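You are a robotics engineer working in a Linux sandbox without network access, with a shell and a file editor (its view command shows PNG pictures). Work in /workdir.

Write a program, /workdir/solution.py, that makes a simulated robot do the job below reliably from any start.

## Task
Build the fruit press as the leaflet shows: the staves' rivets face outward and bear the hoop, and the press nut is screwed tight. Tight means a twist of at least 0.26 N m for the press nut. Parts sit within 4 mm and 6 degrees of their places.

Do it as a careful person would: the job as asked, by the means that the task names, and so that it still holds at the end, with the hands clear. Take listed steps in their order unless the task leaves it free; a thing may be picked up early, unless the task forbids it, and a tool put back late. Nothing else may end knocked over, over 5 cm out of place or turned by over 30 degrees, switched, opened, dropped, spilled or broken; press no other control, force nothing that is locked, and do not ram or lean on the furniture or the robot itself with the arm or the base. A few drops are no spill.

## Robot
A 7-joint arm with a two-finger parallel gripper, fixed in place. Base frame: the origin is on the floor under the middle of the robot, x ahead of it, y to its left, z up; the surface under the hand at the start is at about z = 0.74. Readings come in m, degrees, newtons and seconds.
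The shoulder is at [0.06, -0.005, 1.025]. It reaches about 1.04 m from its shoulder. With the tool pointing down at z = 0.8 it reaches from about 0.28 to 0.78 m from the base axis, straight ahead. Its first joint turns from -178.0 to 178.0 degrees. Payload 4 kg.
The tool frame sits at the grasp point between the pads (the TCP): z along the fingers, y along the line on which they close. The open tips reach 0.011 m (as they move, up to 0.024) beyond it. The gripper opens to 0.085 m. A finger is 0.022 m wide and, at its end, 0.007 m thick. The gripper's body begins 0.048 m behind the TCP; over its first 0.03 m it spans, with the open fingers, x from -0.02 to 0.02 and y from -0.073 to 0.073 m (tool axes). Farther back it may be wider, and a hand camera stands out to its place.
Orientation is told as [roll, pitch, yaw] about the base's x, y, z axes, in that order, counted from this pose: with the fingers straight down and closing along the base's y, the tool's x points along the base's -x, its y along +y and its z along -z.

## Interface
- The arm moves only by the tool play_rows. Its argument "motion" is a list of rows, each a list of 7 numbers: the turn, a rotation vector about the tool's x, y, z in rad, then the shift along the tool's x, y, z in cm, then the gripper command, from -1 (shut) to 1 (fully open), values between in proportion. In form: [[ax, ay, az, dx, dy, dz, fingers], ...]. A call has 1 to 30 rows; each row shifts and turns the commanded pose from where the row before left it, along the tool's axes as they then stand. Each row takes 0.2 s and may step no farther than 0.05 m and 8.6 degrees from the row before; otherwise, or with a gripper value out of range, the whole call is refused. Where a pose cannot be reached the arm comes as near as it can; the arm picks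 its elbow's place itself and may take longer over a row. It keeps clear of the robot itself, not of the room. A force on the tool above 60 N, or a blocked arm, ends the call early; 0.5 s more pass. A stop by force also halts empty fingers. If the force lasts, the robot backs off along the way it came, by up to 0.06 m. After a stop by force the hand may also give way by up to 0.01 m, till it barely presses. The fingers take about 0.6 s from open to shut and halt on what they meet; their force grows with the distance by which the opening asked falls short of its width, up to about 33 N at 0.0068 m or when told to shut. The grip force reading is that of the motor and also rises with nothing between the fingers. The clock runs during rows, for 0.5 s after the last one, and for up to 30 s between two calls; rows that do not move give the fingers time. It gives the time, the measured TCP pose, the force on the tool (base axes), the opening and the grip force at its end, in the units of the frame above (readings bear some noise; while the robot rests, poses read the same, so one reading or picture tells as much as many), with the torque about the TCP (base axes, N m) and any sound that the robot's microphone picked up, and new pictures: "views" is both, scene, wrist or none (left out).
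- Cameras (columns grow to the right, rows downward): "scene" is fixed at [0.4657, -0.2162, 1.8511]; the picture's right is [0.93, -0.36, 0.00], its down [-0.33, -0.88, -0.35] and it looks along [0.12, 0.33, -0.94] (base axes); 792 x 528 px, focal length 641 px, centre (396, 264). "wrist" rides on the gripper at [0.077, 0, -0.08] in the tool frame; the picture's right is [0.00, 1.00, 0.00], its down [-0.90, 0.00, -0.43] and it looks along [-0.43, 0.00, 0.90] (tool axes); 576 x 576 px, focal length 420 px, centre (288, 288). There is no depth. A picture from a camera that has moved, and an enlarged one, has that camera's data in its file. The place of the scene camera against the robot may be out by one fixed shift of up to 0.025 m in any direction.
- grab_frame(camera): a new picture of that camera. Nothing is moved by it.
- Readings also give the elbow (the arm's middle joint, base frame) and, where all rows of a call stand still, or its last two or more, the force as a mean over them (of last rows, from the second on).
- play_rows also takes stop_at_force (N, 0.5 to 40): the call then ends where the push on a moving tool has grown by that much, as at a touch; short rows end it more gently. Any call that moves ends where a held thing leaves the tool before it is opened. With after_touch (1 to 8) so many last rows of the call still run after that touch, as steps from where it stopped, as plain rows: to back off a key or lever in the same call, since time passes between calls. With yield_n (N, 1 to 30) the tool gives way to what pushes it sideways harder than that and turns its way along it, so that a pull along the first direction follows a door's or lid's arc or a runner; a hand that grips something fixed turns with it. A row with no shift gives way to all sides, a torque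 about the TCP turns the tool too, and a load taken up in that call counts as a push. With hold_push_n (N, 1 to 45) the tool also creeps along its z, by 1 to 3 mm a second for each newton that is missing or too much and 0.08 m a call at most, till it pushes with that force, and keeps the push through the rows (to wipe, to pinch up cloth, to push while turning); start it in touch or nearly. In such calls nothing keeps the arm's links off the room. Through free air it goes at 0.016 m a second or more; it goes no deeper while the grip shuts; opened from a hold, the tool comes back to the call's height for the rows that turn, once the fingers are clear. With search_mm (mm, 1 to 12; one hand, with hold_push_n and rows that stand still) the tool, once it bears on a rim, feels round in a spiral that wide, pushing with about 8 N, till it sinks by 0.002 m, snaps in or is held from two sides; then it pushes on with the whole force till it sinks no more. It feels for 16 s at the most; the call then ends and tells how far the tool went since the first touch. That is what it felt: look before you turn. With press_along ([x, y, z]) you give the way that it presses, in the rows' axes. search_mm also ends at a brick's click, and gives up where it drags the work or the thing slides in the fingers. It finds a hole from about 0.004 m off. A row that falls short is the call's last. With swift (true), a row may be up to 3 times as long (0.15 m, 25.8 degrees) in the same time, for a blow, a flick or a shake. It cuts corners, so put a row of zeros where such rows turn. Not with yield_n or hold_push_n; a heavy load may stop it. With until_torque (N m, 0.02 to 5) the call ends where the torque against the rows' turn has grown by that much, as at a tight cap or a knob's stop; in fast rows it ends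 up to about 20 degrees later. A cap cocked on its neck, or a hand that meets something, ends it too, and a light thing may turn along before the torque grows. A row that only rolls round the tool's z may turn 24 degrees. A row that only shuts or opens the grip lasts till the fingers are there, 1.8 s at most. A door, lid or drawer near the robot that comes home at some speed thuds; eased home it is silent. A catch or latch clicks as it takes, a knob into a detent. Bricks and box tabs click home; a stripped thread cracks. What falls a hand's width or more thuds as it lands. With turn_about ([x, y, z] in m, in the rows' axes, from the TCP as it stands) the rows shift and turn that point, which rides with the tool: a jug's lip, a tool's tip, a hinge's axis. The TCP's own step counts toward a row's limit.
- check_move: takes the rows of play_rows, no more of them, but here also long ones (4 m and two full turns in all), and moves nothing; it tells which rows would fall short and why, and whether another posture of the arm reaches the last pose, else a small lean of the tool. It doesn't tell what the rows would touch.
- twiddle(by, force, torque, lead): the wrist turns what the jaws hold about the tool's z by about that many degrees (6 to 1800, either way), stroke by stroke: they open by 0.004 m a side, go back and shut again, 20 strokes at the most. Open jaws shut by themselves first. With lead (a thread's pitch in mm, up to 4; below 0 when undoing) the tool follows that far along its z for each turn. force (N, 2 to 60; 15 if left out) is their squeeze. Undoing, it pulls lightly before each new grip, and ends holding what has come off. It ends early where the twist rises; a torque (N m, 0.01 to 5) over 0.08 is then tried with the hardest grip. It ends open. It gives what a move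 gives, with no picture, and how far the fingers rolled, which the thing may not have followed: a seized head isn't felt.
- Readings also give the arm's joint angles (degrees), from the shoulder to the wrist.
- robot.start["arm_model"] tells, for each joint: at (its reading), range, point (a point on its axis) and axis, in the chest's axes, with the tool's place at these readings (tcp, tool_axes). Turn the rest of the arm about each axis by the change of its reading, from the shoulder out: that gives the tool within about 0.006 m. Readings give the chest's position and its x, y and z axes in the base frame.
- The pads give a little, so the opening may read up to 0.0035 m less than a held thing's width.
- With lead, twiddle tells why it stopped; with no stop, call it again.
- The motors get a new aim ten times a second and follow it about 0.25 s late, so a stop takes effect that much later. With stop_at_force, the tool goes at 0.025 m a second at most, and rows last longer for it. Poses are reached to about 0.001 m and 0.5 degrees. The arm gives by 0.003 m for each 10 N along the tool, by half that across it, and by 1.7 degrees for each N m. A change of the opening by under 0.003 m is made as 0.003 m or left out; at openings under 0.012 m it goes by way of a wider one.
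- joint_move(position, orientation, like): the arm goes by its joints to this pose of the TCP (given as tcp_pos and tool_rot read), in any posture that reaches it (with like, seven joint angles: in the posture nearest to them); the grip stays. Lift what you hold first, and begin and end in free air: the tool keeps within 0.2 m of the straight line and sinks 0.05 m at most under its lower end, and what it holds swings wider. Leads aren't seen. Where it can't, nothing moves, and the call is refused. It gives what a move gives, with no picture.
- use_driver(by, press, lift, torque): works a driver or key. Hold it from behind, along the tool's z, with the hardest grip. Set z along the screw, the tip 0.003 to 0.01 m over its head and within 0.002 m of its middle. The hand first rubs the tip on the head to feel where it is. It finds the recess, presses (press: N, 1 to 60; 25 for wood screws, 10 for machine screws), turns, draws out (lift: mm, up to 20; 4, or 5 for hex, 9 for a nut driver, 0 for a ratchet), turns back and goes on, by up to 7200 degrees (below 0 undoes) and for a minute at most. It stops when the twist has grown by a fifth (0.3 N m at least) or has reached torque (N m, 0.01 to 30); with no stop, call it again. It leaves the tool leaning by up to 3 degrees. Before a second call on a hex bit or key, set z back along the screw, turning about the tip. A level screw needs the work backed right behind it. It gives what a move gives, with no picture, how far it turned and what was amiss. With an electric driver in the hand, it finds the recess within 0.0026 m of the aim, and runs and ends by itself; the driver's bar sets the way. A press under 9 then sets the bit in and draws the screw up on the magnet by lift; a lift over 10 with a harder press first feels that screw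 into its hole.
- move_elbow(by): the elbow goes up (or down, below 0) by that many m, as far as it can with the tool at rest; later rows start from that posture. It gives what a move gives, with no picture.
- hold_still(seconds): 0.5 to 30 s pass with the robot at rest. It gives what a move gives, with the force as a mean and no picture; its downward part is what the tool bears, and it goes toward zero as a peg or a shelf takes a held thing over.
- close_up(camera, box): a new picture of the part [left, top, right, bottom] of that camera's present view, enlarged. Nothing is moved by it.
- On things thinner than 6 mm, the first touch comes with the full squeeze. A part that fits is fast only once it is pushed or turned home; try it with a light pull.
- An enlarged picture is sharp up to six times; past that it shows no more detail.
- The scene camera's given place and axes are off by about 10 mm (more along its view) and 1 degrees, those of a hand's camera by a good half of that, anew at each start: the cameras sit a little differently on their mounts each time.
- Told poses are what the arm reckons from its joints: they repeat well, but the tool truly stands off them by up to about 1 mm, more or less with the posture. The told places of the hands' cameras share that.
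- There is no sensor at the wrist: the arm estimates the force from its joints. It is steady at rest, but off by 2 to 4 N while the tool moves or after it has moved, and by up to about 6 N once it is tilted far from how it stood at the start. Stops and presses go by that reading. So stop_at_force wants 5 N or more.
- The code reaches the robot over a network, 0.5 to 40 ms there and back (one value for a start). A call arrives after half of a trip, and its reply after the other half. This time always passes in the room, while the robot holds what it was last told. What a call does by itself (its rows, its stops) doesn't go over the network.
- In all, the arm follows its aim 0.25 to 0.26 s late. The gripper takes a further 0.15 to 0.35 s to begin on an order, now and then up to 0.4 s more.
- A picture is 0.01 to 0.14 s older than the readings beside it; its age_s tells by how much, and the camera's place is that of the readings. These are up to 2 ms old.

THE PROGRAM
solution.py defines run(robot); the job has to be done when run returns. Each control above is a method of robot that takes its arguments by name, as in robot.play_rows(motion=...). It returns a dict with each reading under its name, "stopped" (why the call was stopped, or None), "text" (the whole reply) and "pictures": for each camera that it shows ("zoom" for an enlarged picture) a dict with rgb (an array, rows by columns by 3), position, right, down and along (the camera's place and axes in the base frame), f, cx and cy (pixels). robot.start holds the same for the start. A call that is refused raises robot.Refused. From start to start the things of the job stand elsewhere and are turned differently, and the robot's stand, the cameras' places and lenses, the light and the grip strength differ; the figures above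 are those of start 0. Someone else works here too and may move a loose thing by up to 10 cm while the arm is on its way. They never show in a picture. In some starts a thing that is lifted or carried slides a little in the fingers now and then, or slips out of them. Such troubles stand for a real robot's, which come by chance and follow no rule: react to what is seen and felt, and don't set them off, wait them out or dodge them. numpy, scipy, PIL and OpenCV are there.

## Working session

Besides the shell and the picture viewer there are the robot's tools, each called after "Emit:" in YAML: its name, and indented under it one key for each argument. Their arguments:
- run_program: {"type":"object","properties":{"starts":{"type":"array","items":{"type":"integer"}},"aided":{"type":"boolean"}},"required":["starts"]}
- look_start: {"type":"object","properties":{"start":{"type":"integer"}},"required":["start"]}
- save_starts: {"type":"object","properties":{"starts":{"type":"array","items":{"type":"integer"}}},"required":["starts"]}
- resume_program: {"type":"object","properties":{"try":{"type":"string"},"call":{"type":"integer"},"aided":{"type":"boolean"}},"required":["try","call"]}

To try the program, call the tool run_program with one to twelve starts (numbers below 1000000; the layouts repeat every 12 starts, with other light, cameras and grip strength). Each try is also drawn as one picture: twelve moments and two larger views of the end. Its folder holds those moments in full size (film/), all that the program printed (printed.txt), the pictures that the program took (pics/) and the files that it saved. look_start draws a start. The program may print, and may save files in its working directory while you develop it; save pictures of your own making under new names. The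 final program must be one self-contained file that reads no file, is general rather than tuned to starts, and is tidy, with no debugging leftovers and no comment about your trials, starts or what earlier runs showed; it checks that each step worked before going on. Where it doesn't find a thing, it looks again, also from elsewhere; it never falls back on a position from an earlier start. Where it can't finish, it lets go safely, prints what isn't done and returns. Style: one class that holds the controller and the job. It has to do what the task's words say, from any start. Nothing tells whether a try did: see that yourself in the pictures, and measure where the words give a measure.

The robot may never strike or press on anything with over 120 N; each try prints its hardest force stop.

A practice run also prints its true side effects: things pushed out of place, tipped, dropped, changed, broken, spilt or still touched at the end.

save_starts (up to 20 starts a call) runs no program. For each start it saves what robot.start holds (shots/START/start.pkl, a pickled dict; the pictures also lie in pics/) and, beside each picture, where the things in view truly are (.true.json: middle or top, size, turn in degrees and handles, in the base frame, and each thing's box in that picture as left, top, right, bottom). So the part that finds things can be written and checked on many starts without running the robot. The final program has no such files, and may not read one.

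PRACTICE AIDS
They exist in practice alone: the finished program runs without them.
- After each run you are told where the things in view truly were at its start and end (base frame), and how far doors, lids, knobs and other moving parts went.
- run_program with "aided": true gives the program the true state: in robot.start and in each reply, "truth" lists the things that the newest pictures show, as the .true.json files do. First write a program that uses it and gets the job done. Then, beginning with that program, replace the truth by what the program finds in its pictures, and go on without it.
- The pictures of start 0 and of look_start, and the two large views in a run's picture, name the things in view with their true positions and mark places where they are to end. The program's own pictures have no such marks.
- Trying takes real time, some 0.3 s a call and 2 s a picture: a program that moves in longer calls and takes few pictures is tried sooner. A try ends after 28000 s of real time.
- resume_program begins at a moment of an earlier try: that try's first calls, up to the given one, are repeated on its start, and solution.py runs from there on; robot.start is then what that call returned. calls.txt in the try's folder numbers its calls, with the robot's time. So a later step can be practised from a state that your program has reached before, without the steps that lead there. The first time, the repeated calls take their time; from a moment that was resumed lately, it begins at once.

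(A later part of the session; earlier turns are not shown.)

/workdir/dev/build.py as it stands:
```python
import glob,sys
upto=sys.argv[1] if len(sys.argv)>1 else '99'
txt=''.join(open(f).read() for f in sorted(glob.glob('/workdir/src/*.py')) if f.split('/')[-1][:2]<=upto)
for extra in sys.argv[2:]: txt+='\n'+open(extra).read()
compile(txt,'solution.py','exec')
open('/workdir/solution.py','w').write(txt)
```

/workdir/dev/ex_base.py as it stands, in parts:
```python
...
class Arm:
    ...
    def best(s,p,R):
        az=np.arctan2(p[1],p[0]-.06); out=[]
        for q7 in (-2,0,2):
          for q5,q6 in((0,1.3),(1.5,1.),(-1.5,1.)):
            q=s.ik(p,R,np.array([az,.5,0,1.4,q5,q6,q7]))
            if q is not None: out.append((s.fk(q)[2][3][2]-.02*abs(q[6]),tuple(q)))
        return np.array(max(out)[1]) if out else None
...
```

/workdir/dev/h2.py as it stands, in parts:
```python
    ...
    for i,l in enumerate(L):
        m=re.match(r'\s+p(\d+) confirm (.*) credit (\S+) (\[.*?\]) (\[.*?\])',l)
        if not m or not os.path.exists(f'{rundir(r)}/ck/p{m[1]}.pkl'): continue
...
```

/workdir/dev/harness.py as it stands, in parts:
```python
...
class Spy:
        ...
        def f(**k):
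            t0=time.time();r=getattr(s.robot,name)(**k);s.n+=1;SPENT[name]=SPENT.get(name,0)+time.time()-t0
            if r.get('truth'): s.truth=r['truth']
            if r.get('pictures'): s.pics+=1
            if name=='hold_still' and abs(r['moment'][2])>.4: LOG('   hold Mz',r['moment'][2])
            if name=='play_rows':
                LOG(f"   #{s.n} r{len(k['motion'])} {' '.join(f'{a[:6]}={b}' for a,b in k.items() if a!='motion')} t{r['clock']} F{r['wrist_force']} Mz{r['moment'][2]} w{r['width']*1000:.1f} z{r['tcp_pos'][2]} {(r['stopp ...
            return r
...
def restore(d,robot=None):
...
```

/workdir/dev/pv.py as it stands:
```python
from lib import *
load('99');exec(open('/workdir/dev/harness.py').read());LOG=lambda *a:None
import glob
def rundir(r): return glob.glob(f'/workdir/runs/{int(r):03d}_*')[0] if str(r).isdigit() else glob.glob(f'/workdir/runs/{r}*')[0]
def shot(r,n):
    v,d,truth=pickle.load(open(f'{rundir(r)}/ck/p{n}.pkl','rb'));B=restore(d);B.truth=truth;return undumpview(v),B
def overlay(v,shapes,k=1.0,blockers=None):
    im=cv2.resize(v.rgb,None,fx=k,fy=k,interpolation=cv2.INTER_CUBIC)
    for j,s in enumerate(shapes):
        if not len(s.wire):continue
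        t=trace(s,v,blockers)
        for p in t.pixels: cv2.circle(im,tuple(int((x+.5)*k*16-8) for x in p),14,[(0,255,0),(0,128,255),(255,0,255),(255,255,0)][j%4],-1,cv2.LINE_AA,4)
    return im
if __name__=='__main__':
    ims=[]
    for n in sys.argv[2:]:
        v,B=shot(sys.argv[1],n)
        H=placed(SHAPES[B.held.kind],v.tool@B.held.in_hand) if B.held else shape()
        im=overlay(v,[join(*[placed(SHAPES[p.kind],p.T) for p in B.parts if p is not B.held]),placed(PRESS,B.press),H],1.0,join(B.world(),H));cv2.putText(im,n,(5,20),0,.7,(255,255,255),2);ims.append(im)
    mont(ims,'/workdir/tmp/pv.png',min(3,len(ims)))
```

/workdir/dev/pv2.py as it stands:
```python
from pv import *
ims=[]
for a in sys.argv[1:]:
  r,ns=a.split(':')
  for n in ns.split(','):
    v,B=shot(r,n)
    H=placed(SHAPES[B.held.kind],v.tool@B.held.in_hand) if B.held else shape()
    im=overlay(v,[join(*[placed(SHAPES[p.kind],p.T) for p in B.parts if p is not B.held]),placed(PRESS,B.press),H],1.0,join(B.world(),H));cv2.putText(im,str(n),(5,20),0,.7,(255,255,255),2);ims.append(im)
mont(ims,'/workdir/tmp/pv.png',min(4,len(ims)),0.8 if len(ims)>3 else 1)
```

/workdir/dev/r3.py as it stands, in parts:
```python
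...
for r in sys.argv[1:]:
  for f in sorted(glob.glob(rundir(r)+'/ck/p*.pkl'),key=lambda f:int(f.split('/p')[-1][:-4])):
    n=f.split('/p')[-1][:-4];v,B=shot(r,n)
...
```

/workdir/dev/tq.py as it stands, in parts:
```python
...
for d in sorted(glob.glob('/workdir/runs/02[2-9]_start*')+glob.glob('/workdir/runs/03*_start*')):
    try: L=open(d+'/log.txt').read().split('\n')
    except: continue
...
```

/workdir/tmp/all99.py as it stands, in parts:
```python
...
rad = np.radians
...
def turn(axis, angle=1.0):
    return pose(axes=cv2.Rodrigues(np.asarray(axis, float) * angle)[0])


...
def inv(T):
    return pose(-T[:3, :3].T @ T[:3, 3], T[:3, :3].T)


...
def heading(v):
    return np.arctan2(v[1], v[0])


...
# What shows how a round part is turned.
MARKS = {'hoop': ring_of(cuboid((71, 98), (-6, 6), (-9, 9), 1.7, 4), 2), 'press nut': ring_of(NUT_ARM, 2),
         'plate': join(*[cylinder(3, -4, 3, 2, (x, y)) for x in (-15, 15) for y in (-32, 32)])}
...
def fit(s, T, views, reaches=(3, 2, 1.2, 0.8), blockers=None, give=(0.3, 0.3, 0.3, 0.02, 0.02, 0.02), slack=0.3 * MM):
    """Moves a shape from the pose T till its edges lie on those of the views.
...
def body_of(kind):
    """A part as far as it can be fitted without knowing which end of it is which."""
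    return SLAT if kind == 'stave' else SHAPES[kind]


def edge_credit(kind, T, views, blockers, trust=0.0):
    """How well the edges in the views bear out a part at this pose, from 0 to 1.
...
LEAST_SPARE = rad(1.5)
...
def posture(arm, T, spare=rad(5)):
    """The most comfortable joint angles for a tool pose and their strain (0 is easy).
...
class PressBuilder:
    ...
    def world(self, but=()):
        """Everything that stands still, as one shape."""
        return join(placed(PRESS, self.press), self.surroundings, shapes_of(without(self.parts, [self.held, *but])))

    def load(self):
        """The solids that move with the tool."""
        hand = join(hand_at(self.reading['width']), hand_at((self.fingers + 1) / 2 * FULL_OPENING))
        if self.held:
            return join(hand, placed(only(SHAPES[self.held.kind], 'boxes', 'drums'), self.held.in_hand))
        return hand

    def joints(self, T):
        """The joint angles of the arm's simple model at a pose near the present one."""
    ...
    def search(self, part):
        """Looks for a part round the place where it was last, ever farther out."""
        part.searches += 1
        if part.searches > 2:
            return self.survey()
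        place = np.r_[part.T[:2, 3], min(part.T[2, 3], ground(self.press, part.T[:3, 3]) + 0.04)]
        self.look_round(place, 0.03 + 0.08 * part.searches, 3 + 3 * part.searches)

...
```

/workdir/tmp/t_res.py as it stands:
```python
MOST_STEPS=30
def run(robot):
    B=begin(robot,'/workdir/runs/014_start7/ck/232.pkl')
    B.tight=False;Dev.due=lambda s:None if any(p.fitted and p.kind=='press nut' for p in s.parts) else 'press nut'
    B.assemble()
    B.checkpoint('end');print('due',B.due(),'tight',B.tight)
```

View /workdir/tmp/pv.png

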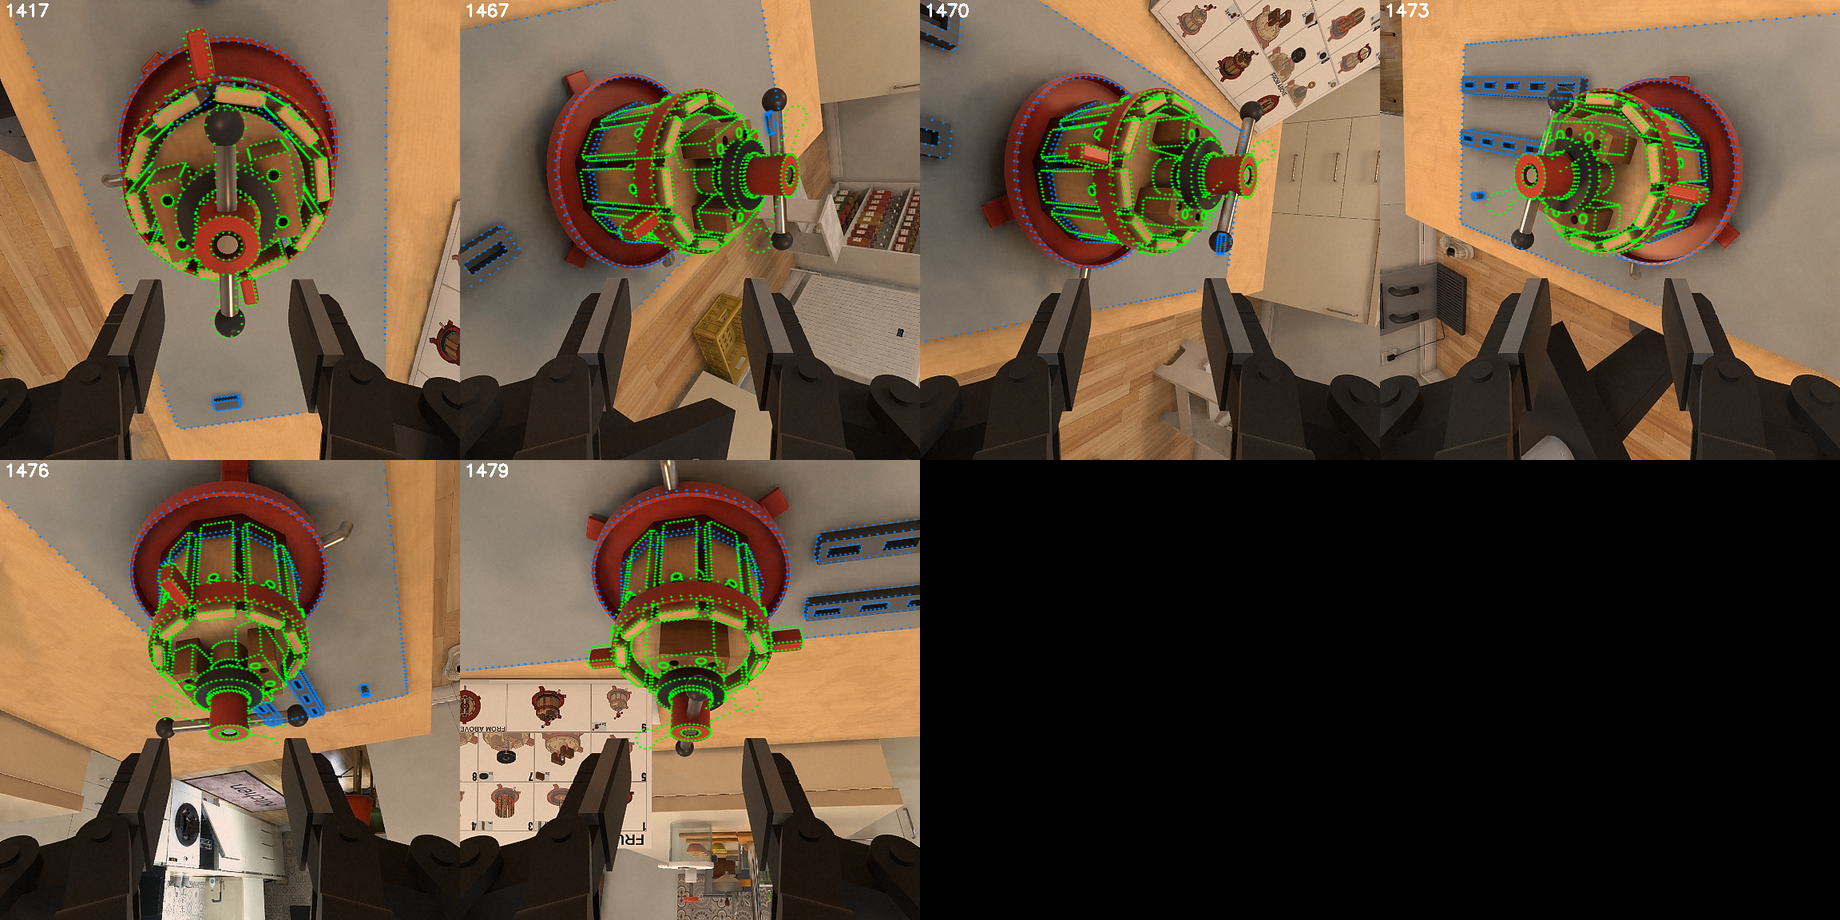

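```bash
cd /workdir/dev && cat > n5.py <<'EOF'
from pv import *
import re
for r in sys.argv[1:]:
    d=rundir(r);L=open(d+'/log.txt').read().split('\n')
    ns=sorted(int(f.split('/p')[-1][:-4]) for f in glob.glob(d+'/ck/p*.pkl'))
    idx=[i for i,l in enumerate(L) if l.startswith('SCREW')]
    conf=[int(re.search(r'p(\d+) confirm',l)[1]) for l in L[idx[0]:] if 'confirm press nut' in l]
    def nutfit(views,B):
        nut=[p for p in B.parts if p.kind=='press nut'][0];known=B.world([nut]);best=[]
        for a in np.arange(0,180,6):
            T,_=fit(body_of('press nut'),nut.T@turn(Z,rad(a)),views,(2,1.2,.8),known,(0.01,0.01,.05,.001,.001,.002))
            best.append((edge_credit('press nut',T,views,known),T))
        c,T=max(best,key=lambda p:p[0]);T=inv(B.press)@T
        return round(c,2),round(np.degrees(heading(T[:3,0]))%180,1),round(T[2,3]*1000,1)
    out=[]
    for n in (conf[0],conf[-2],conf[-1]):
        v,B=shot(r,n);out.append(nutfit([v],B))
    last=[n for n in ns if n>conf[-1]];S=[shot(r,n) for n in last];B=S[0][1]
    e=nutfit([v for v,_ in S],B)
    nut=[p for p in B.parts if p.kind=='press nut'][0];hand=np.degrees(heading((inv(B.press)@nut.T)[:3,0]))%180
    print(r,out,'end',e,'nut turned',round((out[-1][1]-e[1])%180,1),'hand turned',round((out[-1][1]-hand)%180,1),'since first',round((out[0][1]-e[1])%180,1))
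EOF
python3 n5.py 026_start40 026_start44 026_start45 026_start46 026_start48 026_start59
```

```text
026_start40 [(np.float64(0.85), np.float64(0.8), np.float64(152.3)), (np.float64(0.84), np.float64(2.7), np.float64(141.8)), (np.float64(0.85), np.float64(3.2), np.float64(141.2))] end (np.float64(0.82), np.float64(155.1), np.float64(140.8)) nut turned 28.1 hand turned 69.4 since first 25.7
026_start44 [(np.float64(0.85), np.float64(1.2), np.float64(152.4)), (np.float64(0.85), np.float64(1.3), np.float64(142.5)), (np.float64(0.84), np.float64(1.8), np.float64(141.6))] end (np.float64(0.76), np.float64(155.5), np.float64(140.9)) nut turned 26.3 hand turned 62.5 since first 25.7
026_start45 [(np.float64(0.87), np.float64(164.5), np.float64(152.3)), (np.float64(0.86), np.float64(168.7), np.float64(142.1)), (np.float64(0.86), np.float64(170.2), np.float64(141.0))] end (np.float64(0.75), np.float64(75.3), np.float64(140.9)) nut turned 94.9 hand turned 136.5 since first 89.2
026_start46 [(np.float64(0.82), np.float64(101.8), np.float64(152.6)), (np.float64(0.82), np.float64(112.9), np.float64(141.9)), (np.float64(0.82), np.float64(113.5), np.float64(141.0))] end (np.float64(0.73), np.float64(82.6), np.float64(140.9)) nut turned 30.9 hand turned 71.3 since first 19.2
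026_start48 [(np.float64(0.81), np.float64(16.2), np.float64(152.4)), (np.float64(0.84), np.float64(19.7), np.float64(141.9)), (np.float64(0.81), np.float64(20.7), np.float64(140.8))] end (np.float64(0.78), np.float64(166.1), np.float64(140.9)) nut turned 34.6 hand turned 76.5 since first 30.1
026_start59 [(np.float64(0.84), np.float64(75.3), np.float64(152.1)), (np.float64(0.84), np.float64(79.2), np.float64(141.6)), (np.float64(0.82), np.float64(80.4), np.float64(141.4))] end (np.float64(0.81), np.float64(44.7), np.float64(140.7)) nut turned 35.7 hand turned 77.4 since first 30.6
```

```bash
cd /workdir && grep -n -E "MOVE|TROUBLE|SEARCH|NOMOVE|stock|REFUGE" runs/026_start44/log.txt | cut -c1-220 | sed -n 1,200p | awk '/TROUBLE/{f=1} {print}' | tail -60; 
```

```text
27:  stock s79 22 views; new [('block', 0.73, [27, -181, -44], 1, 0), ('plate', 0.7, [190, -80, -42], 1, 0), ('thrus', 0.67, [510, -82, -63], 1, 0), ('block', 0.67, [-202, -180, -43], 1, 0), ('washe', 0.66, [378, -75, -4
29:MOVE drain tube>press firm c1.7 w26 g7 l30/30 sure True to [-0.0, 0.0, 20.5] from [-457.7, 118.6, -26.4]
33:TROUBLE 82 RuntimeError('the arm falls short of a pose')
35:MOVE drain tube>press firm c1.7 w26 g7 l30/30 sure True to [-0.0, 0.0, 20.5] from [-457.7, 118.6, -26.4]
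39:TROUBLE 85 RuntimeError('the arm falls short of a pose')
41:MOVE drain tube>press firm c1.7 w26 g7 l30/30 sure True to [-0.0, 0.0, 20.5] from [-457.7, 118.6, -26.4]
45:TROUBLE 88 RuntimeError('the arm falls short of a pose')
47:MOVE drain tube>press firm c1.7 w26 g7 l30/30 sure True to [-0.0, 0.0, 20.5] from [-457.7, 118.6, -26.4]
51:TROUBLE 91 RuntimeError('the arm falls short of a pose')
53:MOVE drain tube>press firm c1.7 w26 g7 l30/30 sure True to [-0.0, 0.0, 20.5] from [-457.7, 118.6, -26.4]
57:TROUBLE 94 RuntimeError('the arm falls short of a pose')
59:MOVE drain tube>press firm c1.7 w26 g7 l30/30 sure True to [-0.0, 0.0, 20.5] from [-457.7, 118.6, -26.4]
63:TROUBLE 97 RuntimeError('the arm falls short of a pose')
65:MOVE drain tube>press firm c1.7 w26 g7 l30/30 sure True to [-0.0, 0.0, 20.5] from [-457.7, 118.6, -26.4]
69:TROUBLE 100 RuntimeError('the arm falls short of a pose')
71:MOVE drain tube>press firm c1.9 w26 g7 l30/30 sure True to [-0.0, 0.0, 20.5] from [-457.7, 118.6, -26.4]
75:TROUBLE 103 RuntimeError('the arm falls short of a pose')
77:MOVE drain tube>press firm c1.9 w26 g7 l30/30 sure True to [-0.0, 0.0, 20.5] from [-457.7, 118.6, -26.4]
81:TROUBLE 106 RuntimeError('the arm falls short of a pose')
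83:MOVE drain tube>press firm c2.0 w26 g7 l30/30 sure True to [-0.0, 0.0, 20.5] from [-457.7, 118.6, -26.4]
122:MOVE stave>press firm c0.9 w30 g7 l15/15 sure True to [36.1, -49.8, 33.0] from [-472.3, 6.4, -13.7]
154:MOVE stave>press firm c0.9 w30 g7 l15/15 sure True to [-36.1, -49.8, 33.0] from [-446.4, -39.8, -14.2]
186:MOVE stave>press firm c0.9 w30 g7 l15/15 sure True to [-58.5, 19.0, 33.0] from [-468.2, -87.8, -14.3]
219:MOVE stave>press firm c1.0 w30 g7 l0/0 sure True to [0.0, 61.5, 33.0] from [-356.1, -174.6, -14.6]
252:MOVE stave>press firm c0.9 w30 g7 l15/15 sure True to [58.5, 19.0, 33.0] from [-431.8, 181.4, -14.6]
284:MOVE stave>rack firm c2.6 w30 g7 l24/60 sure False to [-385.0, 95.0, -3.0] from [-267.7, -163.0, -51.8]
324:MOVE stave>rack firm c1.7 w30 g7 l8/15 sure False to [-385.0, 5.0, -3.0] from [-385.3, 101.0, -3.4]
360:MOVE stave>press firm c1.5 w9 g7 l15/15 sure True to [58.5, -19.0, 33.0] from [-386.5, 4.9, -3.1]
393:MOVE stave>flat firm c2.8 w30 g4 l20/19 sure False to [-520.0, -60.0, -57.1] from [-208.6, 138.4, -49.1]
415:MOVE stave>rack firm c2.8 w30 g7 l26/60 sure False to [-385.0, 95.0, -3.0] from [-519.7, -60.4, -60.2]
458:MOVE stave>press firm c1.6 w9 g7 l17/15 sure True to [0.0, -61.5, 33.0] from [-384.8, 89.5, -3.3]
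490:MOVE stave>flat firm c1.6 w30 g7 l20/19 sure False to [-520.0, -60.0, -57.1] from [-274.4, 221.8, -60.3]
513:MOVE stave>rack firm c2.8 w30 g7 l26/60 sure False to [-385.0, 95.0, -3.0] from [-520.7, -60.2, -60.2]
553:MOVE stave>rack firm c1.7 w30 g7 l1/0 sure False to [-385.0, 5.0, -3.0] from [-385.4, 94.9, -3.1]
583:MOVE stave>press firm c1.6 w9 g7 l15/15 sure True to [36.1, 49.8, 33.0] from [-385.4, 5.8, -3.0]
616:MOVE stave>flat rough c3.6 w32 g7 l20/20 sure False to [-520.0, -60.0, -54.6] from [-338.4, 211.4, -57.6]
636:SEARCH stave 0 [-520.0, -60.0, -57.6]
643:  stock s591 6 views; new [('stave', 0.68, [-516, -59, -61], 0, 0)] lacking {}
645:MOVE stave>rack firm c3.4 w30 g7 l25/60 sure False to [-385.0, 95.0, -3.0] from [-516.5, -58.9, -60.7]
690:MOVE stave>rack firm c1.8 w30 g7 l1/0 sure False to [-385.0, 5.0, -3.0] from [-384.0, 96.5, -3.0]
726:MOVE stave>press firm c1.8 w9 g7 l15/15 sure True to [-58.5, -19.0, 33.0] from [-384.9, 5.3, -3.1]
758:MOVE push [-24.6, 22.0, -0.0] l20 from [-175.3, 189.5, -58.8]
769:SEARCH stave 0 [-198.4, 199.6, -64.5]
776:  stock s712 6 views; new [('stave', 0.72, [-194, 198, -65], 1, 0)] lacking {}
778:MOVE stave>flat firm c2.4 w30 g7 l2/0 sure True to [-520.0, -60.0, -61.5] from [-193.7, 198.5, -64.8]
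801:MOVE stave>rack firm c3.6 w30 g7 l30/60 sure True to [-385.0, 95.0, -3.0] from [-520.3, -59.3, -64.5]
835:MOVE stave>press firm c1.8 w9 g7 l15/15 sure True to [-36.1, 49.8, 33.0] from [-385.2, 95.7, -3.1]
875:MOVE hoop>press firm c1.2 w12 g7 l15/15 sure True to [0.0, 0.0, 70.5] from [235.2, 77.8, -48.1]
907:MOVE plate>press firm c1.2 w32 g7 l30/30 sure True to [0.0, 0.0, 79.0] from [190.2, -80.3, -41.5]
939:MOVE block>press firm c2.4 w22 g7 l34/30 sure True to [2.1, -32.3, 93.0] from [-201.5, -180.3, -43.0]
947:TROUBLE 860 RuntimeError('the fingers met something on their way to the block')
949:SEARCH block 0 [-201.6, -180.1, -43.1]
957:  stock s878 6 views; new [('block', 0.81, [-198, -178, -44], 1, 0)] lacking {}
959:MOVE block>press firm c1.5 w54 g7 l18/30 sure True to [2.1, -32.3, 93.0] from [-197.6, -178.2, -43.8]
989:MOVE block>press firm c1.5 w54 g7 l12/15 sure True to [-1.7, 31.5, 93.0] from [27.5, -180.7, -44.4]
1019:MOVE thrust disc>press firm c1.9 w58 g7 l15/15 sure True to [0.0, 0.0, 117.0] from [510.2, -82.5, -63.3]
1051:MOVE washer>press firm c2.8 w36 g7 l14/15 sure True to [-0.0, 0.0, 129.5] from [378.4, -75.4, -48.9]
1083:MOVE press nut>press firm c0.8 w32 g7 l0/0 sure True to [0.0, 0.0, 152.7] from [324.4, -144.8, -43.2]
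```

```bash
cd /workdir && grep -n -E "MOVE stave>press|confirm stave" runs/026_start59/log.txt | cut -c1-200 | grep -A2 "MOVE"
```

```text
68:MOVE stave>press firm c0.9 w30 g7 l15/15 sure True to [-58.5, -19.0, 33.0] from [-178.0, 185.1, -14.2]
70:  p114 confirm stave credit 0.74 [-0.0, -0.0, -0.5] [-0.0, -0.0, 0.1] [ 2.7 -3.8 -2.3 -4.9]
98:  p137 confirm stave credit 0.77 [-0.1, -0.1, 0.3] [-0.1, -0.1, 0.2] [ 2.7 -4.7 -2.3 -4.9]
100:MOVE stave>press firm c0.9 w30 g7 l15/15 sure True to [36.1, -49.8, 33.0] from [-445.9, 76.0, -14.4]
102:  p140 confirm stave credit 0.72 [-0.0, -0.1, 0.6] [0.0, 0.1, -0.1] [ 3.6 -5.  -4.5 -5. ]
130:  p163 confirm stave credit 0.75 [0.1, -0.1, -0.1] [-0.2, 0.1, 0.1] [ 3.6 -5.  -4.5 -5. ]
132:MOVE stave>press firm c1.6 w9 g7 l15/15 sure True to [58.5, -19.0, 33.0] from [-276.1, 190.1, -14.4]
134:  p166 confirm stave credit 0.60 [0.1, -0.0, 1.3] [-0.1, 0.0, -0.0] [ 2.5 -4.4 -3.1 -5. ]
162:  p189 confirm stave credit 0.49 [-2.1, -1.1, 0.2] [-0.9, 1.7, -0.1] [ 2.5 -5.  -3.1 -5. ]
164:MOVE stave>press firm c1.3 w30 g7 l15/15 sure True to [36.1, 49.8, 33.0] from [62.4, 189.5, -14.4]
166:  p192 confirm stave credit 0.57 [-0.0, -0.0, 0.0] [0.0, 0.0, -0.1] [ 0.  -5.  -5.  -4.4]
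194:  p215 confirm stave credit 0.75 [0.1, -0.1, 0.3] [0.1, -0.2, 0.1] [ 0.  -5.  -5.  -4.4]
--
268:MOVE stave>press firm c1.1 w30 g7 l3/0 sure True to [-36.1, 49.8, 33.0] from [-329.6, 2.4, -3.1]
270:  p281 confirm stave credit 0.77 [0.0, -0.0, 0.0] [0.1, 0.2, -0.0] [ 2.8 -5.  -5.   0. ]
298:  p304 confirm stave credit 0.64 [0.1, -0.0, 0.3] [0.0, 0.1, 0.5] [ 2.8 -5.  -5.   0. ]
--
374:MOVE stave>press firm c1.5 w9 g7 l15/15 sure True to [-36.1, -49.8, 33.0] from [-272.3, 4.9, -3.0]
377:  p372 confirm stave credit 0.61 [0.0, -0.0, -0.5] [-0.2, -0.2, 0.0] [ 2.9 -5.  -5.  -0.1]
405:  p395 confirm stave credit 0.60 [0.0, -0.1, 0.2] [-0.1, -0.0, 0.1] [ 2.9 -5.  -5.  -1.8]
--
500:MOVE stave>press firm c1.6 w9 g7 l17/15 sure True to [-0.0, 61.5, 33.0] from [-329.3, -1.0, -3.4]
502:  p480 confirm stave credit 0.61 [-0.0, 0.0, 0.1] [0.1, 0.1, -0.0] [ 3.2 -5.  -5.   0. ]
530:  p503 confirm stave credit 0.60 [-0.0, 0.0, -0.1] [0.0, 0.0, 0.1] [ 3.2 -5.  -5.  -1.6]
--
624:MOVE stave>press firm c1.6 w9 g7 l15/15 sure True to [0.0, -61.5, 33.0] from [-329.5, 5.3, -3.0]
626:  p588 confirm stave credit 0.57 [-0.0, 0.0, -0.0] [0.2, 0.1, 0.0] [ 3.1 -5.  -5.  -0.2]
654:  p611 confirm stave credit 0.60 [0.0, 0.0, -0.0] [0.0, -0.0, 0.1] [ 3.1 -5.  -5.  -1.8]
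--
771:MOVE stave>press firm c1.7 w9 g7 l15/15 sure True to [58.5, 19.0, 33.0] from [-272.9, 4.7, -3.0]
774:  p726 confirm stave credit 0.59 [0.0, 0.0, -0.2] [-0.0, -0.2, 0.0] [ 3.8 -5.  -5.  -0.2]
802:  p749 confirm stave credit 0.59 [0.0, 0.2, 0.2] [0.1, -0.0, 0.1] [ 3.8 -5.  -5.  -1.8]
--
877:MOVE stave>press firm c1.8 w9 g7 l15/15 sure True to [-58.5, 19.0, 33.0] from [-216.1, 95.4, -3.1]
879:  p826 confirm stave credit 0.58 [0.1, -0.1, -0.0] [-0.5, -0.3, -0.0] [ 5.  0.  0. -5.]
907:  p849 confirm stave credit 0.58 [0.1, 0.1, -0.2] [0.1, -0.1, -0.0] [ 5.  -2.  -1.6 -5. ]
```

```bash
cd /workdir && sed -n 20,92p runs/026_start44/log.txt | cut -c1-260; sed -n 78,110p runs/026_start44/calls.txt | cut -c1-400; cat src/40_arm.py
```

```text
   #60 r17  t80.0 F[1.3, 1.1, 1.5] Mz0.0 w85.2 z1.0399  
   #63 r4  t82.4 F[-0.1, 0.7, 1.6] Mz-0.03 w85.2 z1.0399  
   #66 r7  t85.4 F[0.0, 1.7, 1.3] Mz-0.27 w85.2 z1.0393  
   #69 r13  t90.4 F[-0.7, 0.7, 1.1] Mz-0.29 w85.2 z0.9902  
   #72 r30  t98.0 F[-0.2, 2.6, 0.7] Mz-0.09 w85.2 z1.0368  
   #73 r4  t100.1 F[0.4, 2.5, -0.9] Mz-0.04 w85.2 z1.0408  
   #76 r19  t105.5 F[0.6, 1.4, -0.3] Mz-0.3 w85.2 z1.0158  
  stock s79 22 views; new [('block', 0.73, [27, -181, -44], 1, 0), ('plate', 0.7, [190, -80, -42], 1, 0), ('thrus', 0.67, [510, -82, -63], 1, 0), ('block', 0.67, [-202, -180, -43], 1, 0), ('washe', 0.66, [378, -75, -49], 1, 0), ('press', 0.66, [324, -145, -43]
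CHECKPOINT 79  clock 106.6 real 219 cpu 55 rss 586 {'play': 47, 'hold': 16, 'grab': 18, 'clos': 4}
MOVE drain tube>press firm c1.7 w26 g7 l30/30 sure True to [-0.0, 0.0, 20.5] from [-457.7, 118.6, -26.4]
   #80 r29  t138.1 F[-0.3, 0.0, -0.3] Mz-0.23 w39.6 z1.0255  
   #81 r28  t138.9 F[-0.2, 0.0, -0.2] Mz-0.23 w39.6 z1.0255  
   #82 r28  t139.7 F[-0.2, 0.0, -0.3] Mz-0.22 w39.6 z1.0255  
TROUBLE 82 RuntimeError('the arm falls short of a pose')
CHECKPOINT 82  clock 139.7 real 238 cpu 58 rss 586 {'play': 64, 'hold': 16, 'grab': 18, 'clos': 4}
MOVE drain tube>press firm c1.7 w26 g7 l30/30 sure True to [-0.0, 0.0, 20.5] from [-457.7, 118.6, -26.4]
   #83 r29  t142.6 F[-0.2, 0.1, -0.1] Mz-0.23 w39.6 z1.0255  
   #84 r29  t143.4 F[-0.2, 0.0, -0.4] Mz-0.22 w39.6 z1.0255  
   #85 r29  t144.2 F[-0.2, 0.1, -0.3] Mz-0.22 w39.6 z1.0255  
TROUBLE 85 RuntimeError('the arm falls short of a pose')
CHECKPOINT 85  clock 144.2 real 244 cpu 60 rss 586 {'play': 67, 'hold': 16, 'grab': 18, 'clos': 4}
MOVE drain tube>press firm c1.7 w26 g7 l30/30 sure True to [-0.0, 0.0, 20.5] from [-457.7, 118.6, -26.4]
   #86 r30  t147.3 F[-0.1, 0.1, -0.2] Mz-0.23 w39.6 z1.0255  
   #87 r30  t148.2 F[-0.3, -0.1, -0.3] Mz-0.22 w39.6 z1.0255  
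   #88 r30  t149.0 F[-0.2, -0.1, -0.2] Mz-0.22 w39.6 z1.0255  
TROUBLE 88 RuntimeError('the arm falls short of a pose')
CHECKPOINT 88  clock 149.0 real 250 cpu 63 rss 586 {'play': 70, 'hold': 16, 'grab': 18, 'clos': 4}
MOVE drain tube>press firm c1.7 w26 g7 l30/30 sure True to [-0.0, 0.0, 20.5] from [-457.7, 118.6, -26.4]
   #89 r14  t152.1 F[-0.2, 0.0, -0.2] Mz-0.23 w39.6 z1.0255  
   #90 r14  t152.9 F[-0.1, -0.1, -0.2] Mz-0.22 w39.6 z1.0255  
   #91 r14  t153.7 F[-0.2, 0.0, -0.3] Mz-0.23 w39.6 z1.0255  
TROUBLE 91 RuntimeError('the arm falls short of a pose')
CHECKPOINT 91  clock 153.7 real 255 cpu 65 rss 586 {'play': 73, 'hold': 16, 'grab': 18, 'clos': 4}
MOVE drain tube>press firm c1.7 w26 g7 l30/30 sure True to [-0.0, 0.0, 20.5] from [-457.7, 118.6, -26.4]
   #92 r14  t156.7 F[-0.4, 0.0, -0.4] Mz-0.23 w39.6 z1.0255  
   #93 r14  t157.5 F[-0.2, -0.1, -0.4] Mz-0.22 w39.6 z1.0255  
   #94 r14  t158.3 F[-0.2, 0.0, -0.4] Mz-0.23 w39.6 z1.0255  
TROUBLE 94 RuntimeError('the arm falls short of a pose')
CHECKPOINT 94  clock 158.3 real 261 cpu 68 rss 586 {'play': 76, 'hold': 16, 'grab': 18, 'clos': 4}
MOVE drain tube>press firm c1.7 w26 g7 l30/30 sure True to [-0.0, 0.0, 20.5] from [-457.7, 118.6, -26.4]
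   #95 r14  t161.4 F[-0.2, 0.0, -0.3] Mz-0.23 w39.6 z1.0255  
   #96 r14  t162.2 F[-0.2, 0.1, -0.3] Mz-0.23 w39.6 z1.0255  
   #97 r14  t163.0 F[-0.3, 0.1, 0.0] Mz-0.24 w39.6 z1.0255  
TROUBLE 97 RuntimeError('the arm falls short of a pose')
CHECKPOINT 97  clock 163.0 real 267 cpu 70 rss 586 {'play': 79, 'hold': 16, 'grab': 18, 'clos': 4}
MOVE drain tube>press firm c1.7 w26 g7 l30/30 sure True to [-0.0, 0.0, 20.5] from [-457.7, 118.6, -26.4]
   #98 r30  t166.2 F[-0.4, 0.1, -0.2] Mz-0.25 w39.6 z1.0255  
   #99 r30  t167.0 F[-0.2, 0.0, -0.2] Mz-0.23 w39.6 z1.0255  
   #100 r30  t167.8 F[-0.2, 0.2, -0.2] Mz-0.24 w39.6 z1.0255  
TROUBLE 100 RuntimeError('the arm falls short of a pose')
CHECKPOINT 100  clock 167.8 real 273 cpu 73 rss 586 {'play': 82, 'hold': 16, 'grab': 18, 'clos': 4}
MOVE drain tube>press firm c1.9 w26 g7 l30/30 sure True to [-0.0, 0.0, 20.5] from [-457.7, 118.6, -26.4]
   #101 r30  t170.9 F[-0.3, 0.1, -0.3] Mz-0.23 w39.6 z1.0255  
   #102 r30  t171.7 F[-0.3, 0.0, -0.3] Mz-0.24 w39.6 z1.0255  
   #103 r30  t172.6 F[-0.3, 0.1, -0.3] Mz-0.24 w39.6 z1.0255  
TROUBLE 103 RuntimeError('the arm falls short of a pose')
CHECKPOINT 103  clock 172.6 real 279 cpu 76 rss 586 {'play': 86, 'hold': 16, 'grab': 18, 'clos': 4}
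MOVE drain tube>press firm c1.9 w26 g7 l30/30 sure True to [-0.0, 0.0, 20.5] from [-457.7, 118.6, -26.4]
   #104 r26  t175.7 F[-0.3, 0.2, -0.3] Mz-0.24 w39.6 z1.0255  
   #105 r26  t176.5 F[-0.3, 0.1, -0.4] Mz-0.25 w39.6 z1.0255  
   #106 r26  t177.3 F[-0.3, 0.3, -0.2] Mz-0.25 w39.6 z1.0255  
TROUBLE 106 RuntimeError('the arm falls short of a pose')
CHECKPOINT 106  clock 177.3 real 285 cpu 78 rss 586 {'play': 89, 'hold': 16, 'grab': 18, 'clos': 4}
MOVE drain tube>press firm c2.0 w26 g7 l30/30 sure True to [-0.0, 0.0, 20.5] from [-457.7, 118.6, -26.4]
   #107 r16  t183.7 F[-0.1, 0.1, 0.7] Mz-0.11 w39.6 z1.0017  
   #108 r8  t188.2 F[0.2, 1.6, 1.5] Mz-0.3 w39.6 z0.8898  
  p110 confirm drain tube credit 0.76 [0.1, -0.1, -0.0] [0.7, -0.2, 0.3] 
   #111 r3  t190.4 F[-1.7, 0.9, 1.0] Mz-0.46 w39.6 z0.855  
   #112 r5 stop_a=8 t191.9 F[-0.8, -0.4, 2.2] Mz-0.14 w39.6 z0.8354  
   #113 r5 stop_a=6 t193.5 F[-0.6, 1.1, 1.4] Mz-0.31 w39.6 z0.8289  
   #114 r1  t194.6 F[-0.1, 0.4, 1.2] Mz-0.28 w26.1 z0.8292  
   #115 r4 stop_a=20 t195.9 F[-0.9, 0.6, -0.8] Mz-0.28 w26.1 z0.8407  
   #116 r10  t198.6 F[-0.1, 1.5, -1.4] Mz-0.22 w26.1 z0.9513  
78 106.6 s grab_frame
79 106.7 s grab_frame
80 138.1 s play_rows
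81 138.9 s play_rows
82 139.7 s play_rows
83 142.6 s play_rows
84 143.4 s play_rows
85 144.2 s play_rows
86 147.3 s play_rows
87 148.2 s play_rows
88 149.0 s play_rows
89 152.1 s play_rows
90 152.9 s play_rows
91 153.7 s play_rows
92 156.7 s play_rows
93 157.5 s play_rows
94 158.3 s play_rows
95 161.4 s play_rows
96 162.2 s play_rows
97 163.0 s play_rows
98 166.2 s play_rows
99 167.0 s play_rows
100 167.8 s play_rows
101 170.9 s play_rows
102 171.7 s play_rows
103 172.6 s play_rows
104 175.7 s play_rows
105 176.5 s play_rows
106 177.3 s play_rows
107 183.7 s play_rows
108 188.2 s play_rows
109 189.2 s hold_still
110 189.3 s grab_frame

# ---------------------------------------------------------------- the arm

DOWN = np.diag([-1.0, 1.0, -1.0])
LEAST_SPARE = rad(1.5)


def tool_pose(reading):
    return pose(reading['tcp_pos'], Rotation.from_euler('xyz', reading['tool_rot'], degrees=True).as_matrix() @ DOWN)


def arm_of(start):
    """The arm as shoulder, elbow and wrist, each a single point."""
    model = start['arm_model']
    points = np.array(model['point'] + [model['tcp']])
    lengths = [np.linalg.norm(points[j] - points[i]) for i, j in ((1, 3), (3, 5), (5, 7))]
    shoulder = np.r_[points[0, :2], points[1, 2]] + start['chest position']
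    return Record(shoulder=shoulder, lengths=lengths, limits=rad(model['range']))


def forward(arm, q):
    """Tool pose, elbow and wrist at the joint angles q."""
    T, joints = pose(arm.shoulder), []
    for (twist, bend), length in zip(((q[0], q[1]), (-q[2], q[3]), (-q[4], q[5])), arm.lengths):
        T = T @ turn(Z, twist) @ turn(Y, bend) @ shift(z=length)
        joints.append(T[:3, 3])
    return T @ turn(Z, np.pi - q[6]), joints[0], joints[1]


def postures(arm, T, swivels):
    """Joint angles for a tool pose, one row for each swivel of the elbow away from straight up; None if too far."""
    upper, fore, hand = arm.lengths
    span = T[:3, 3] - hand * T[:3, 2] - arm.shoulder
    reach = np.linalg.norm(span)
    if not upper - fore < reach < upper + fore:
        return None
    axes = frame(arm.shoulder, span, Z)[:3, :3]
    out = (upper ** 2 - fore ** 2 + reach ** 2) / (2 * reach)
    side = np.sqrt(upper ** 2 - out ** 2)
    e1 = np.c_[side * np.cos(swivels), side * np.sin(swivels), np.full(len(swivels), out)] @ axes.T / upper
    e2 = (span - upper * e1) / fore
    hinge = unit(np.cross(e1, e2))

    def twist_bend_twist(M, free):
        first, bend = np.arctan2(M[:, 1, 2], M[:, 0, 2]), np.arccos(np.clip(M[:, 2, 2], -1, 1))
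        last = np.arctan2(M[:, 2, 1], -M[:, 2, 0])
        flip = np.abs((first, last)[free]) > rad((125, 90)[free])
        wrapped = [(a + np.pi * flip + np.pi) % (2 * np.pi) - np.pi for a in (first, last)]
        return wrapped[0], np.where(flip, -bend, bend), wrapped[1]

    q1, q2, q3 = twist_bend_twist(np.stack([np.cross(hinge, e1), hinge, e1], 2), 1)
    q5, q6, q7 = twist_bend_twist(np.stack([np.cross(hinge, e2), hinge, e2], 1) @ T[:3, :3] * (-1, -1, 1), 0)
    return np.c_[q1, q2, -q3, np.arccos(np.clip(dot(e1, e2), -1, 1)), -q5, q6, -q7]


def posture(arm, T, spare=rad(5)):
    """The most comfortable joint angles for a tool pose and their strain (0 is easy).

    Gives (None, inf) if a joint has too little to spare."""
    swivels = rad([0, -12, 12, -24, 24])
    q = postures(arm, T, swivels)
    if q is None:
        return None, np.inf
    room = np.minimum(q - arm.limits[:, 0], arm.limits[:, 1] - q) - spare
    room[:, 3] = np.minimum(room[:, 3], q[:, 3] - rad(17) - spare)
    strain = np.maximum(1 - room / rad(22), 0).sum(1) + 2 * np.abs(swivels) + np.maximum(np.abs(q[:, 4]) - rad(60), 0)
    strain[(room < 0).any(1)] = np.inf
    best = np.argmin(strain)
    return (q[best], strain[best]) if np.isfinite(strain[best]) else (None, np.inf)


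def between(A, B, step=0.045, angle=rad(8)):
    """Evenly spaced poses after A up to B."""
    twist = twist_between(A, B)
    count = int(max(1, np.ceil(np.linalg.norm(twist[3:]) / step), np.ceil(np.linalg.norm(twist[:3]) / angle)))
    return [nudged(A, twist * k / count) for k in range(1, count + 1)]


def rows_for(start, poses, fingers):
    moves = [inv(a) @ b for a, b in zip([start] + poses, poses)]
    return [[*map(float, rotvec(move)), *map(float, 100 * move[:3, 3]), float(fingers)] for move in moves]


def twist_between(A, B):
    return np.r_[rotvec(B[:3, :3] @ A[:3, :3].T), B[:3, 3] - A[:3, 3]]


def stride(A, B, step):
    """The move from A to B as a share of what one row may do, if no point of the hand is to go much beyond step."""
    distance, angle = apart(A, B)
    return max(distance / step, angle / min(rad(8), step / 0.12))


def effort(q1, q2):
    return (np.abs(q1 - q2) * (1.6, 1.6, 0.3, 1, 0.7, 1, 1)).max()
```

```bash
cd /workdir/dev && python3 pv2.py 026_start59:189
```

```text
(no output)
```

View /workdir/tmp/pv.png

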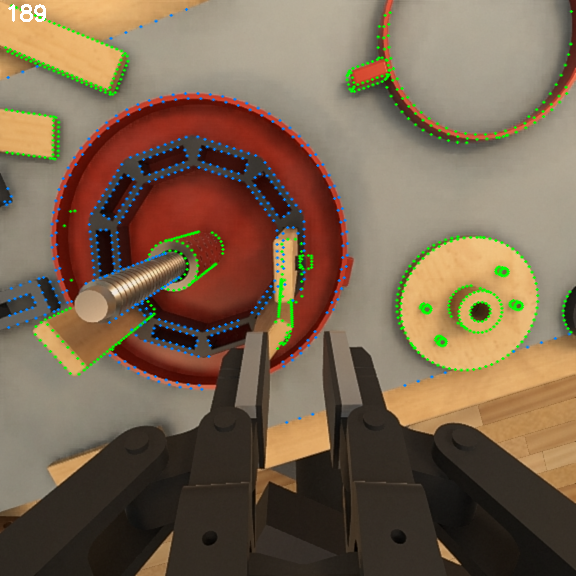

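```bash
cd /workdir/dev && cat res.sh; cat t3.py; cat > a1.py <<'EOF'
from pv import *
for n in (79,82,85,106):
    B=restore(pickle.load(open(f'/workdir/runs/026_start44/ck/{n}.pkl','rb')))
    r=B.reading
    print(n,r['joint angles'],r['tcp_pos'],r['tool_rot'],r['elbow'],np.degrees(B.joints(B.tool)).round(1),posture(B.arm,B.tool,LEAST_SPARE))
    print('  ',r.get('text','')[:500])
print(np.degrees(B.arm.limits))
EOF
python3 a1.py; grep -l "falls short" /workdir/runs/0*/log.txt
```

```text
# res.sh RUN CALL [STEPS] [python to run first] : build a dev solution that resumes from a checkpoint
cd /workdir; d=$(ls -d runs/$1*); 
cat > tmp/t_res.py <<EOT
MOST_STEPS=${3:-110}
def run(robot):
    B=begin(robot,'/workdir/$d/ck/$2.pkl')
    $4
    B.build();B.checkpoint('end')
EOT
python3 dev/build.py 99 dev/harness.py tmp/t_res.py; echo $d
def run(robot):
    B=begin(robot);B.locate_press();B.survey();B.checkpoint('surveyed')
    B.due=lambda: next((k for k,c in COUNTS.items() if k not in('stave','hoop') and sum(p.fitted and p.kind==k for p in B.parts)<c),None)
    Dev.due=lambda s,f=B.__dict__.pop('due'):f()
    B.assemble('press nut')
    B.checkpoint('end');print('due',B.due())
79 [130.4, -21.4, 14.2, 138.1, 43.8, 61.5, -161.1] [0.1468, 0.2397, 1.0158] [-30.8, 14.0, 153.1] [0.162, -0.1122, 1.4172] [ 127.6  -20.7   12.1  137.7   43.    60.7 -160.2] (array([ 1.89089938, -0.34936061, -0.        ,  2.40411736,  0.67378775,
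        0.95657232, -2.65513284]), np.float64(0.7669856378308217))
   clock: 106.6
tcp_pos: [0.1468, 0.2397, 1.0158]
tool_rot: [-30.8, 14.0, 153.1]
wrist_force: [0.4, 1.3, -0.8]
mean force: [0.47, 1.28, -0.66]
moment: [0.03, -0.15, -0.31]
width: 0.0852
finger_force: 0.1
joint angles: [130.4, -21.4, 14.2, 138.1, 43.8, 61.5, -161.1]
elbow: [0.162, -0.1122, 1.4172]
chest position: [0.0, 0.0, 1.0247]
chest axes: [[1.0, 0.0, 0.0], [0.0, 1.0, 0.0], [0.0, 0.0, 1.0]]
82 [131.6, -18.7, 15.5, 135.2, 44.2, 62.4, -152.6] [0.144, 0.2553, 1.0255] [-28.9, 19.1, 160.0] [0.1531, -0.096, 1.4241] [ 131.1  -18.2   14.9  134.8   43.8   62.4 -152.6] (array([ 1.90562076, -0.30291634, -0.        ,  2.35219074,  0.68524912,
        0.98511921, -2.52658186]), np.float64(0.6032091815880849))
   clock: 139.7
tcp_pos: [0.144, 0.2553, 1.0255]
tool_rot: [-28.9, 19.1, 160.0]
wrist_force: [-0.2, 0.0, -0.3]
moment: [-0.06, -0.4, -0.22]
width: 0.0396
finger_force: 0.1
joint angles: [131.6, -18.7, 15.5, 135.2, 44.2, 62.4, -152.6]
elbow: [0.1531, -0.096, 1.4241]
out of reach, approached as far as the arm can: row 1 (row 1: the arm would meet the robot's body; short by 0.017 m and 7.0 degrees)
joints allow a turn about the tool's z of: [10.0, -340.0]
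chest position: [0.0, 0.0, 1.0247]
chest axes:
85 [131.6, -18.7, 15.5, 135.2, 44.2, 62.4, -152.6] [0.144, 0.2553, 1.0255] [-28.9, 19.1, 160.0] [0.1531, -0.096, 1.4241] [ 131.1  -18.2   14.9  134.8   43.8   62.4 -152.6] (array([ 1.90562076, -0.30291634, -0.        ,  2.35219074,  0.68524912,
        0.98511921, -2.52658186]), np.float64(0.6032091815880849))
   clock: 144.2
tcp_pos: [0.144, 0.2553, 1.0255]
tool_rot: [-28.9, 19.1, 160.0]
wrist_force: [-0.2, 0.1, -0.3]
moment: [-0.06, -0.41, -0.22]
width: 0.0396
finger_force: 0.1
joint angles: [131.6, -18.7, 15.5, 135.2, 44.2, 62.4, -152.6]
elbow: [0.1531, -0.096, 1.4241]
out of reach, approached as far as the arm can: row 1 (row 1: the arm would meet the robot's body; short by 0.014 m and 7.0 degrees)
joints allow a turn about the tool's z of: [10.0, -340.0]
chest position: [0.0, 0.0, 1.0247]
chest axes
106 [131.6, -18.7, 15.5, 135.2, 44.2, 62.4, -152.6] [0.144, 0.2553, 1.0255] [-28.9, 19.1, 160.0] [0.1531, -0.096, 1.4241] [ 131.1  -18.2   14.9  134.8   43.8   62.4 -152.6] (array([ 1.90562076, -0.30291634, -0.        ,  2.35219074,  0.68524912,
        0.98511921, -2.52658186]), np.float64(0.6032091815880849))
   clock: 177.3
tcp_pos: [0.144, 0.2553, 1.0255]
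tool_rot: [-28.9, 19.1, 160.0]
wrist_force: [-0.3, 0.3, -0.2]
moment: [-0.08, -0.41, -0.25]
width: 0.0396
finger_force: 0.0
joint angles: [131.6, -18.7, 15.5, 135.2, 44.2, 62.4, -152.6]
elbow: [0.1531, -0.096, 1.4241]
out of reach, approached as far as the arm can: row 1 (row 1: the arm would meet the robot's body; short by 0.021 m and 7.0 degrees)
joints allow a turn about the tool's z of: [10.0, -340.0]
chest position: [0.0, 0.0, 1.0247]
chest axes
[[-175.  175.]
 [-126.  126.]
 [-175.  175.]
 [   2.  145.]
 [-175.  175.]
 [-117.  117.]
 [-175.  175.]]
/workdir/runs/026_start44/log.txt
```

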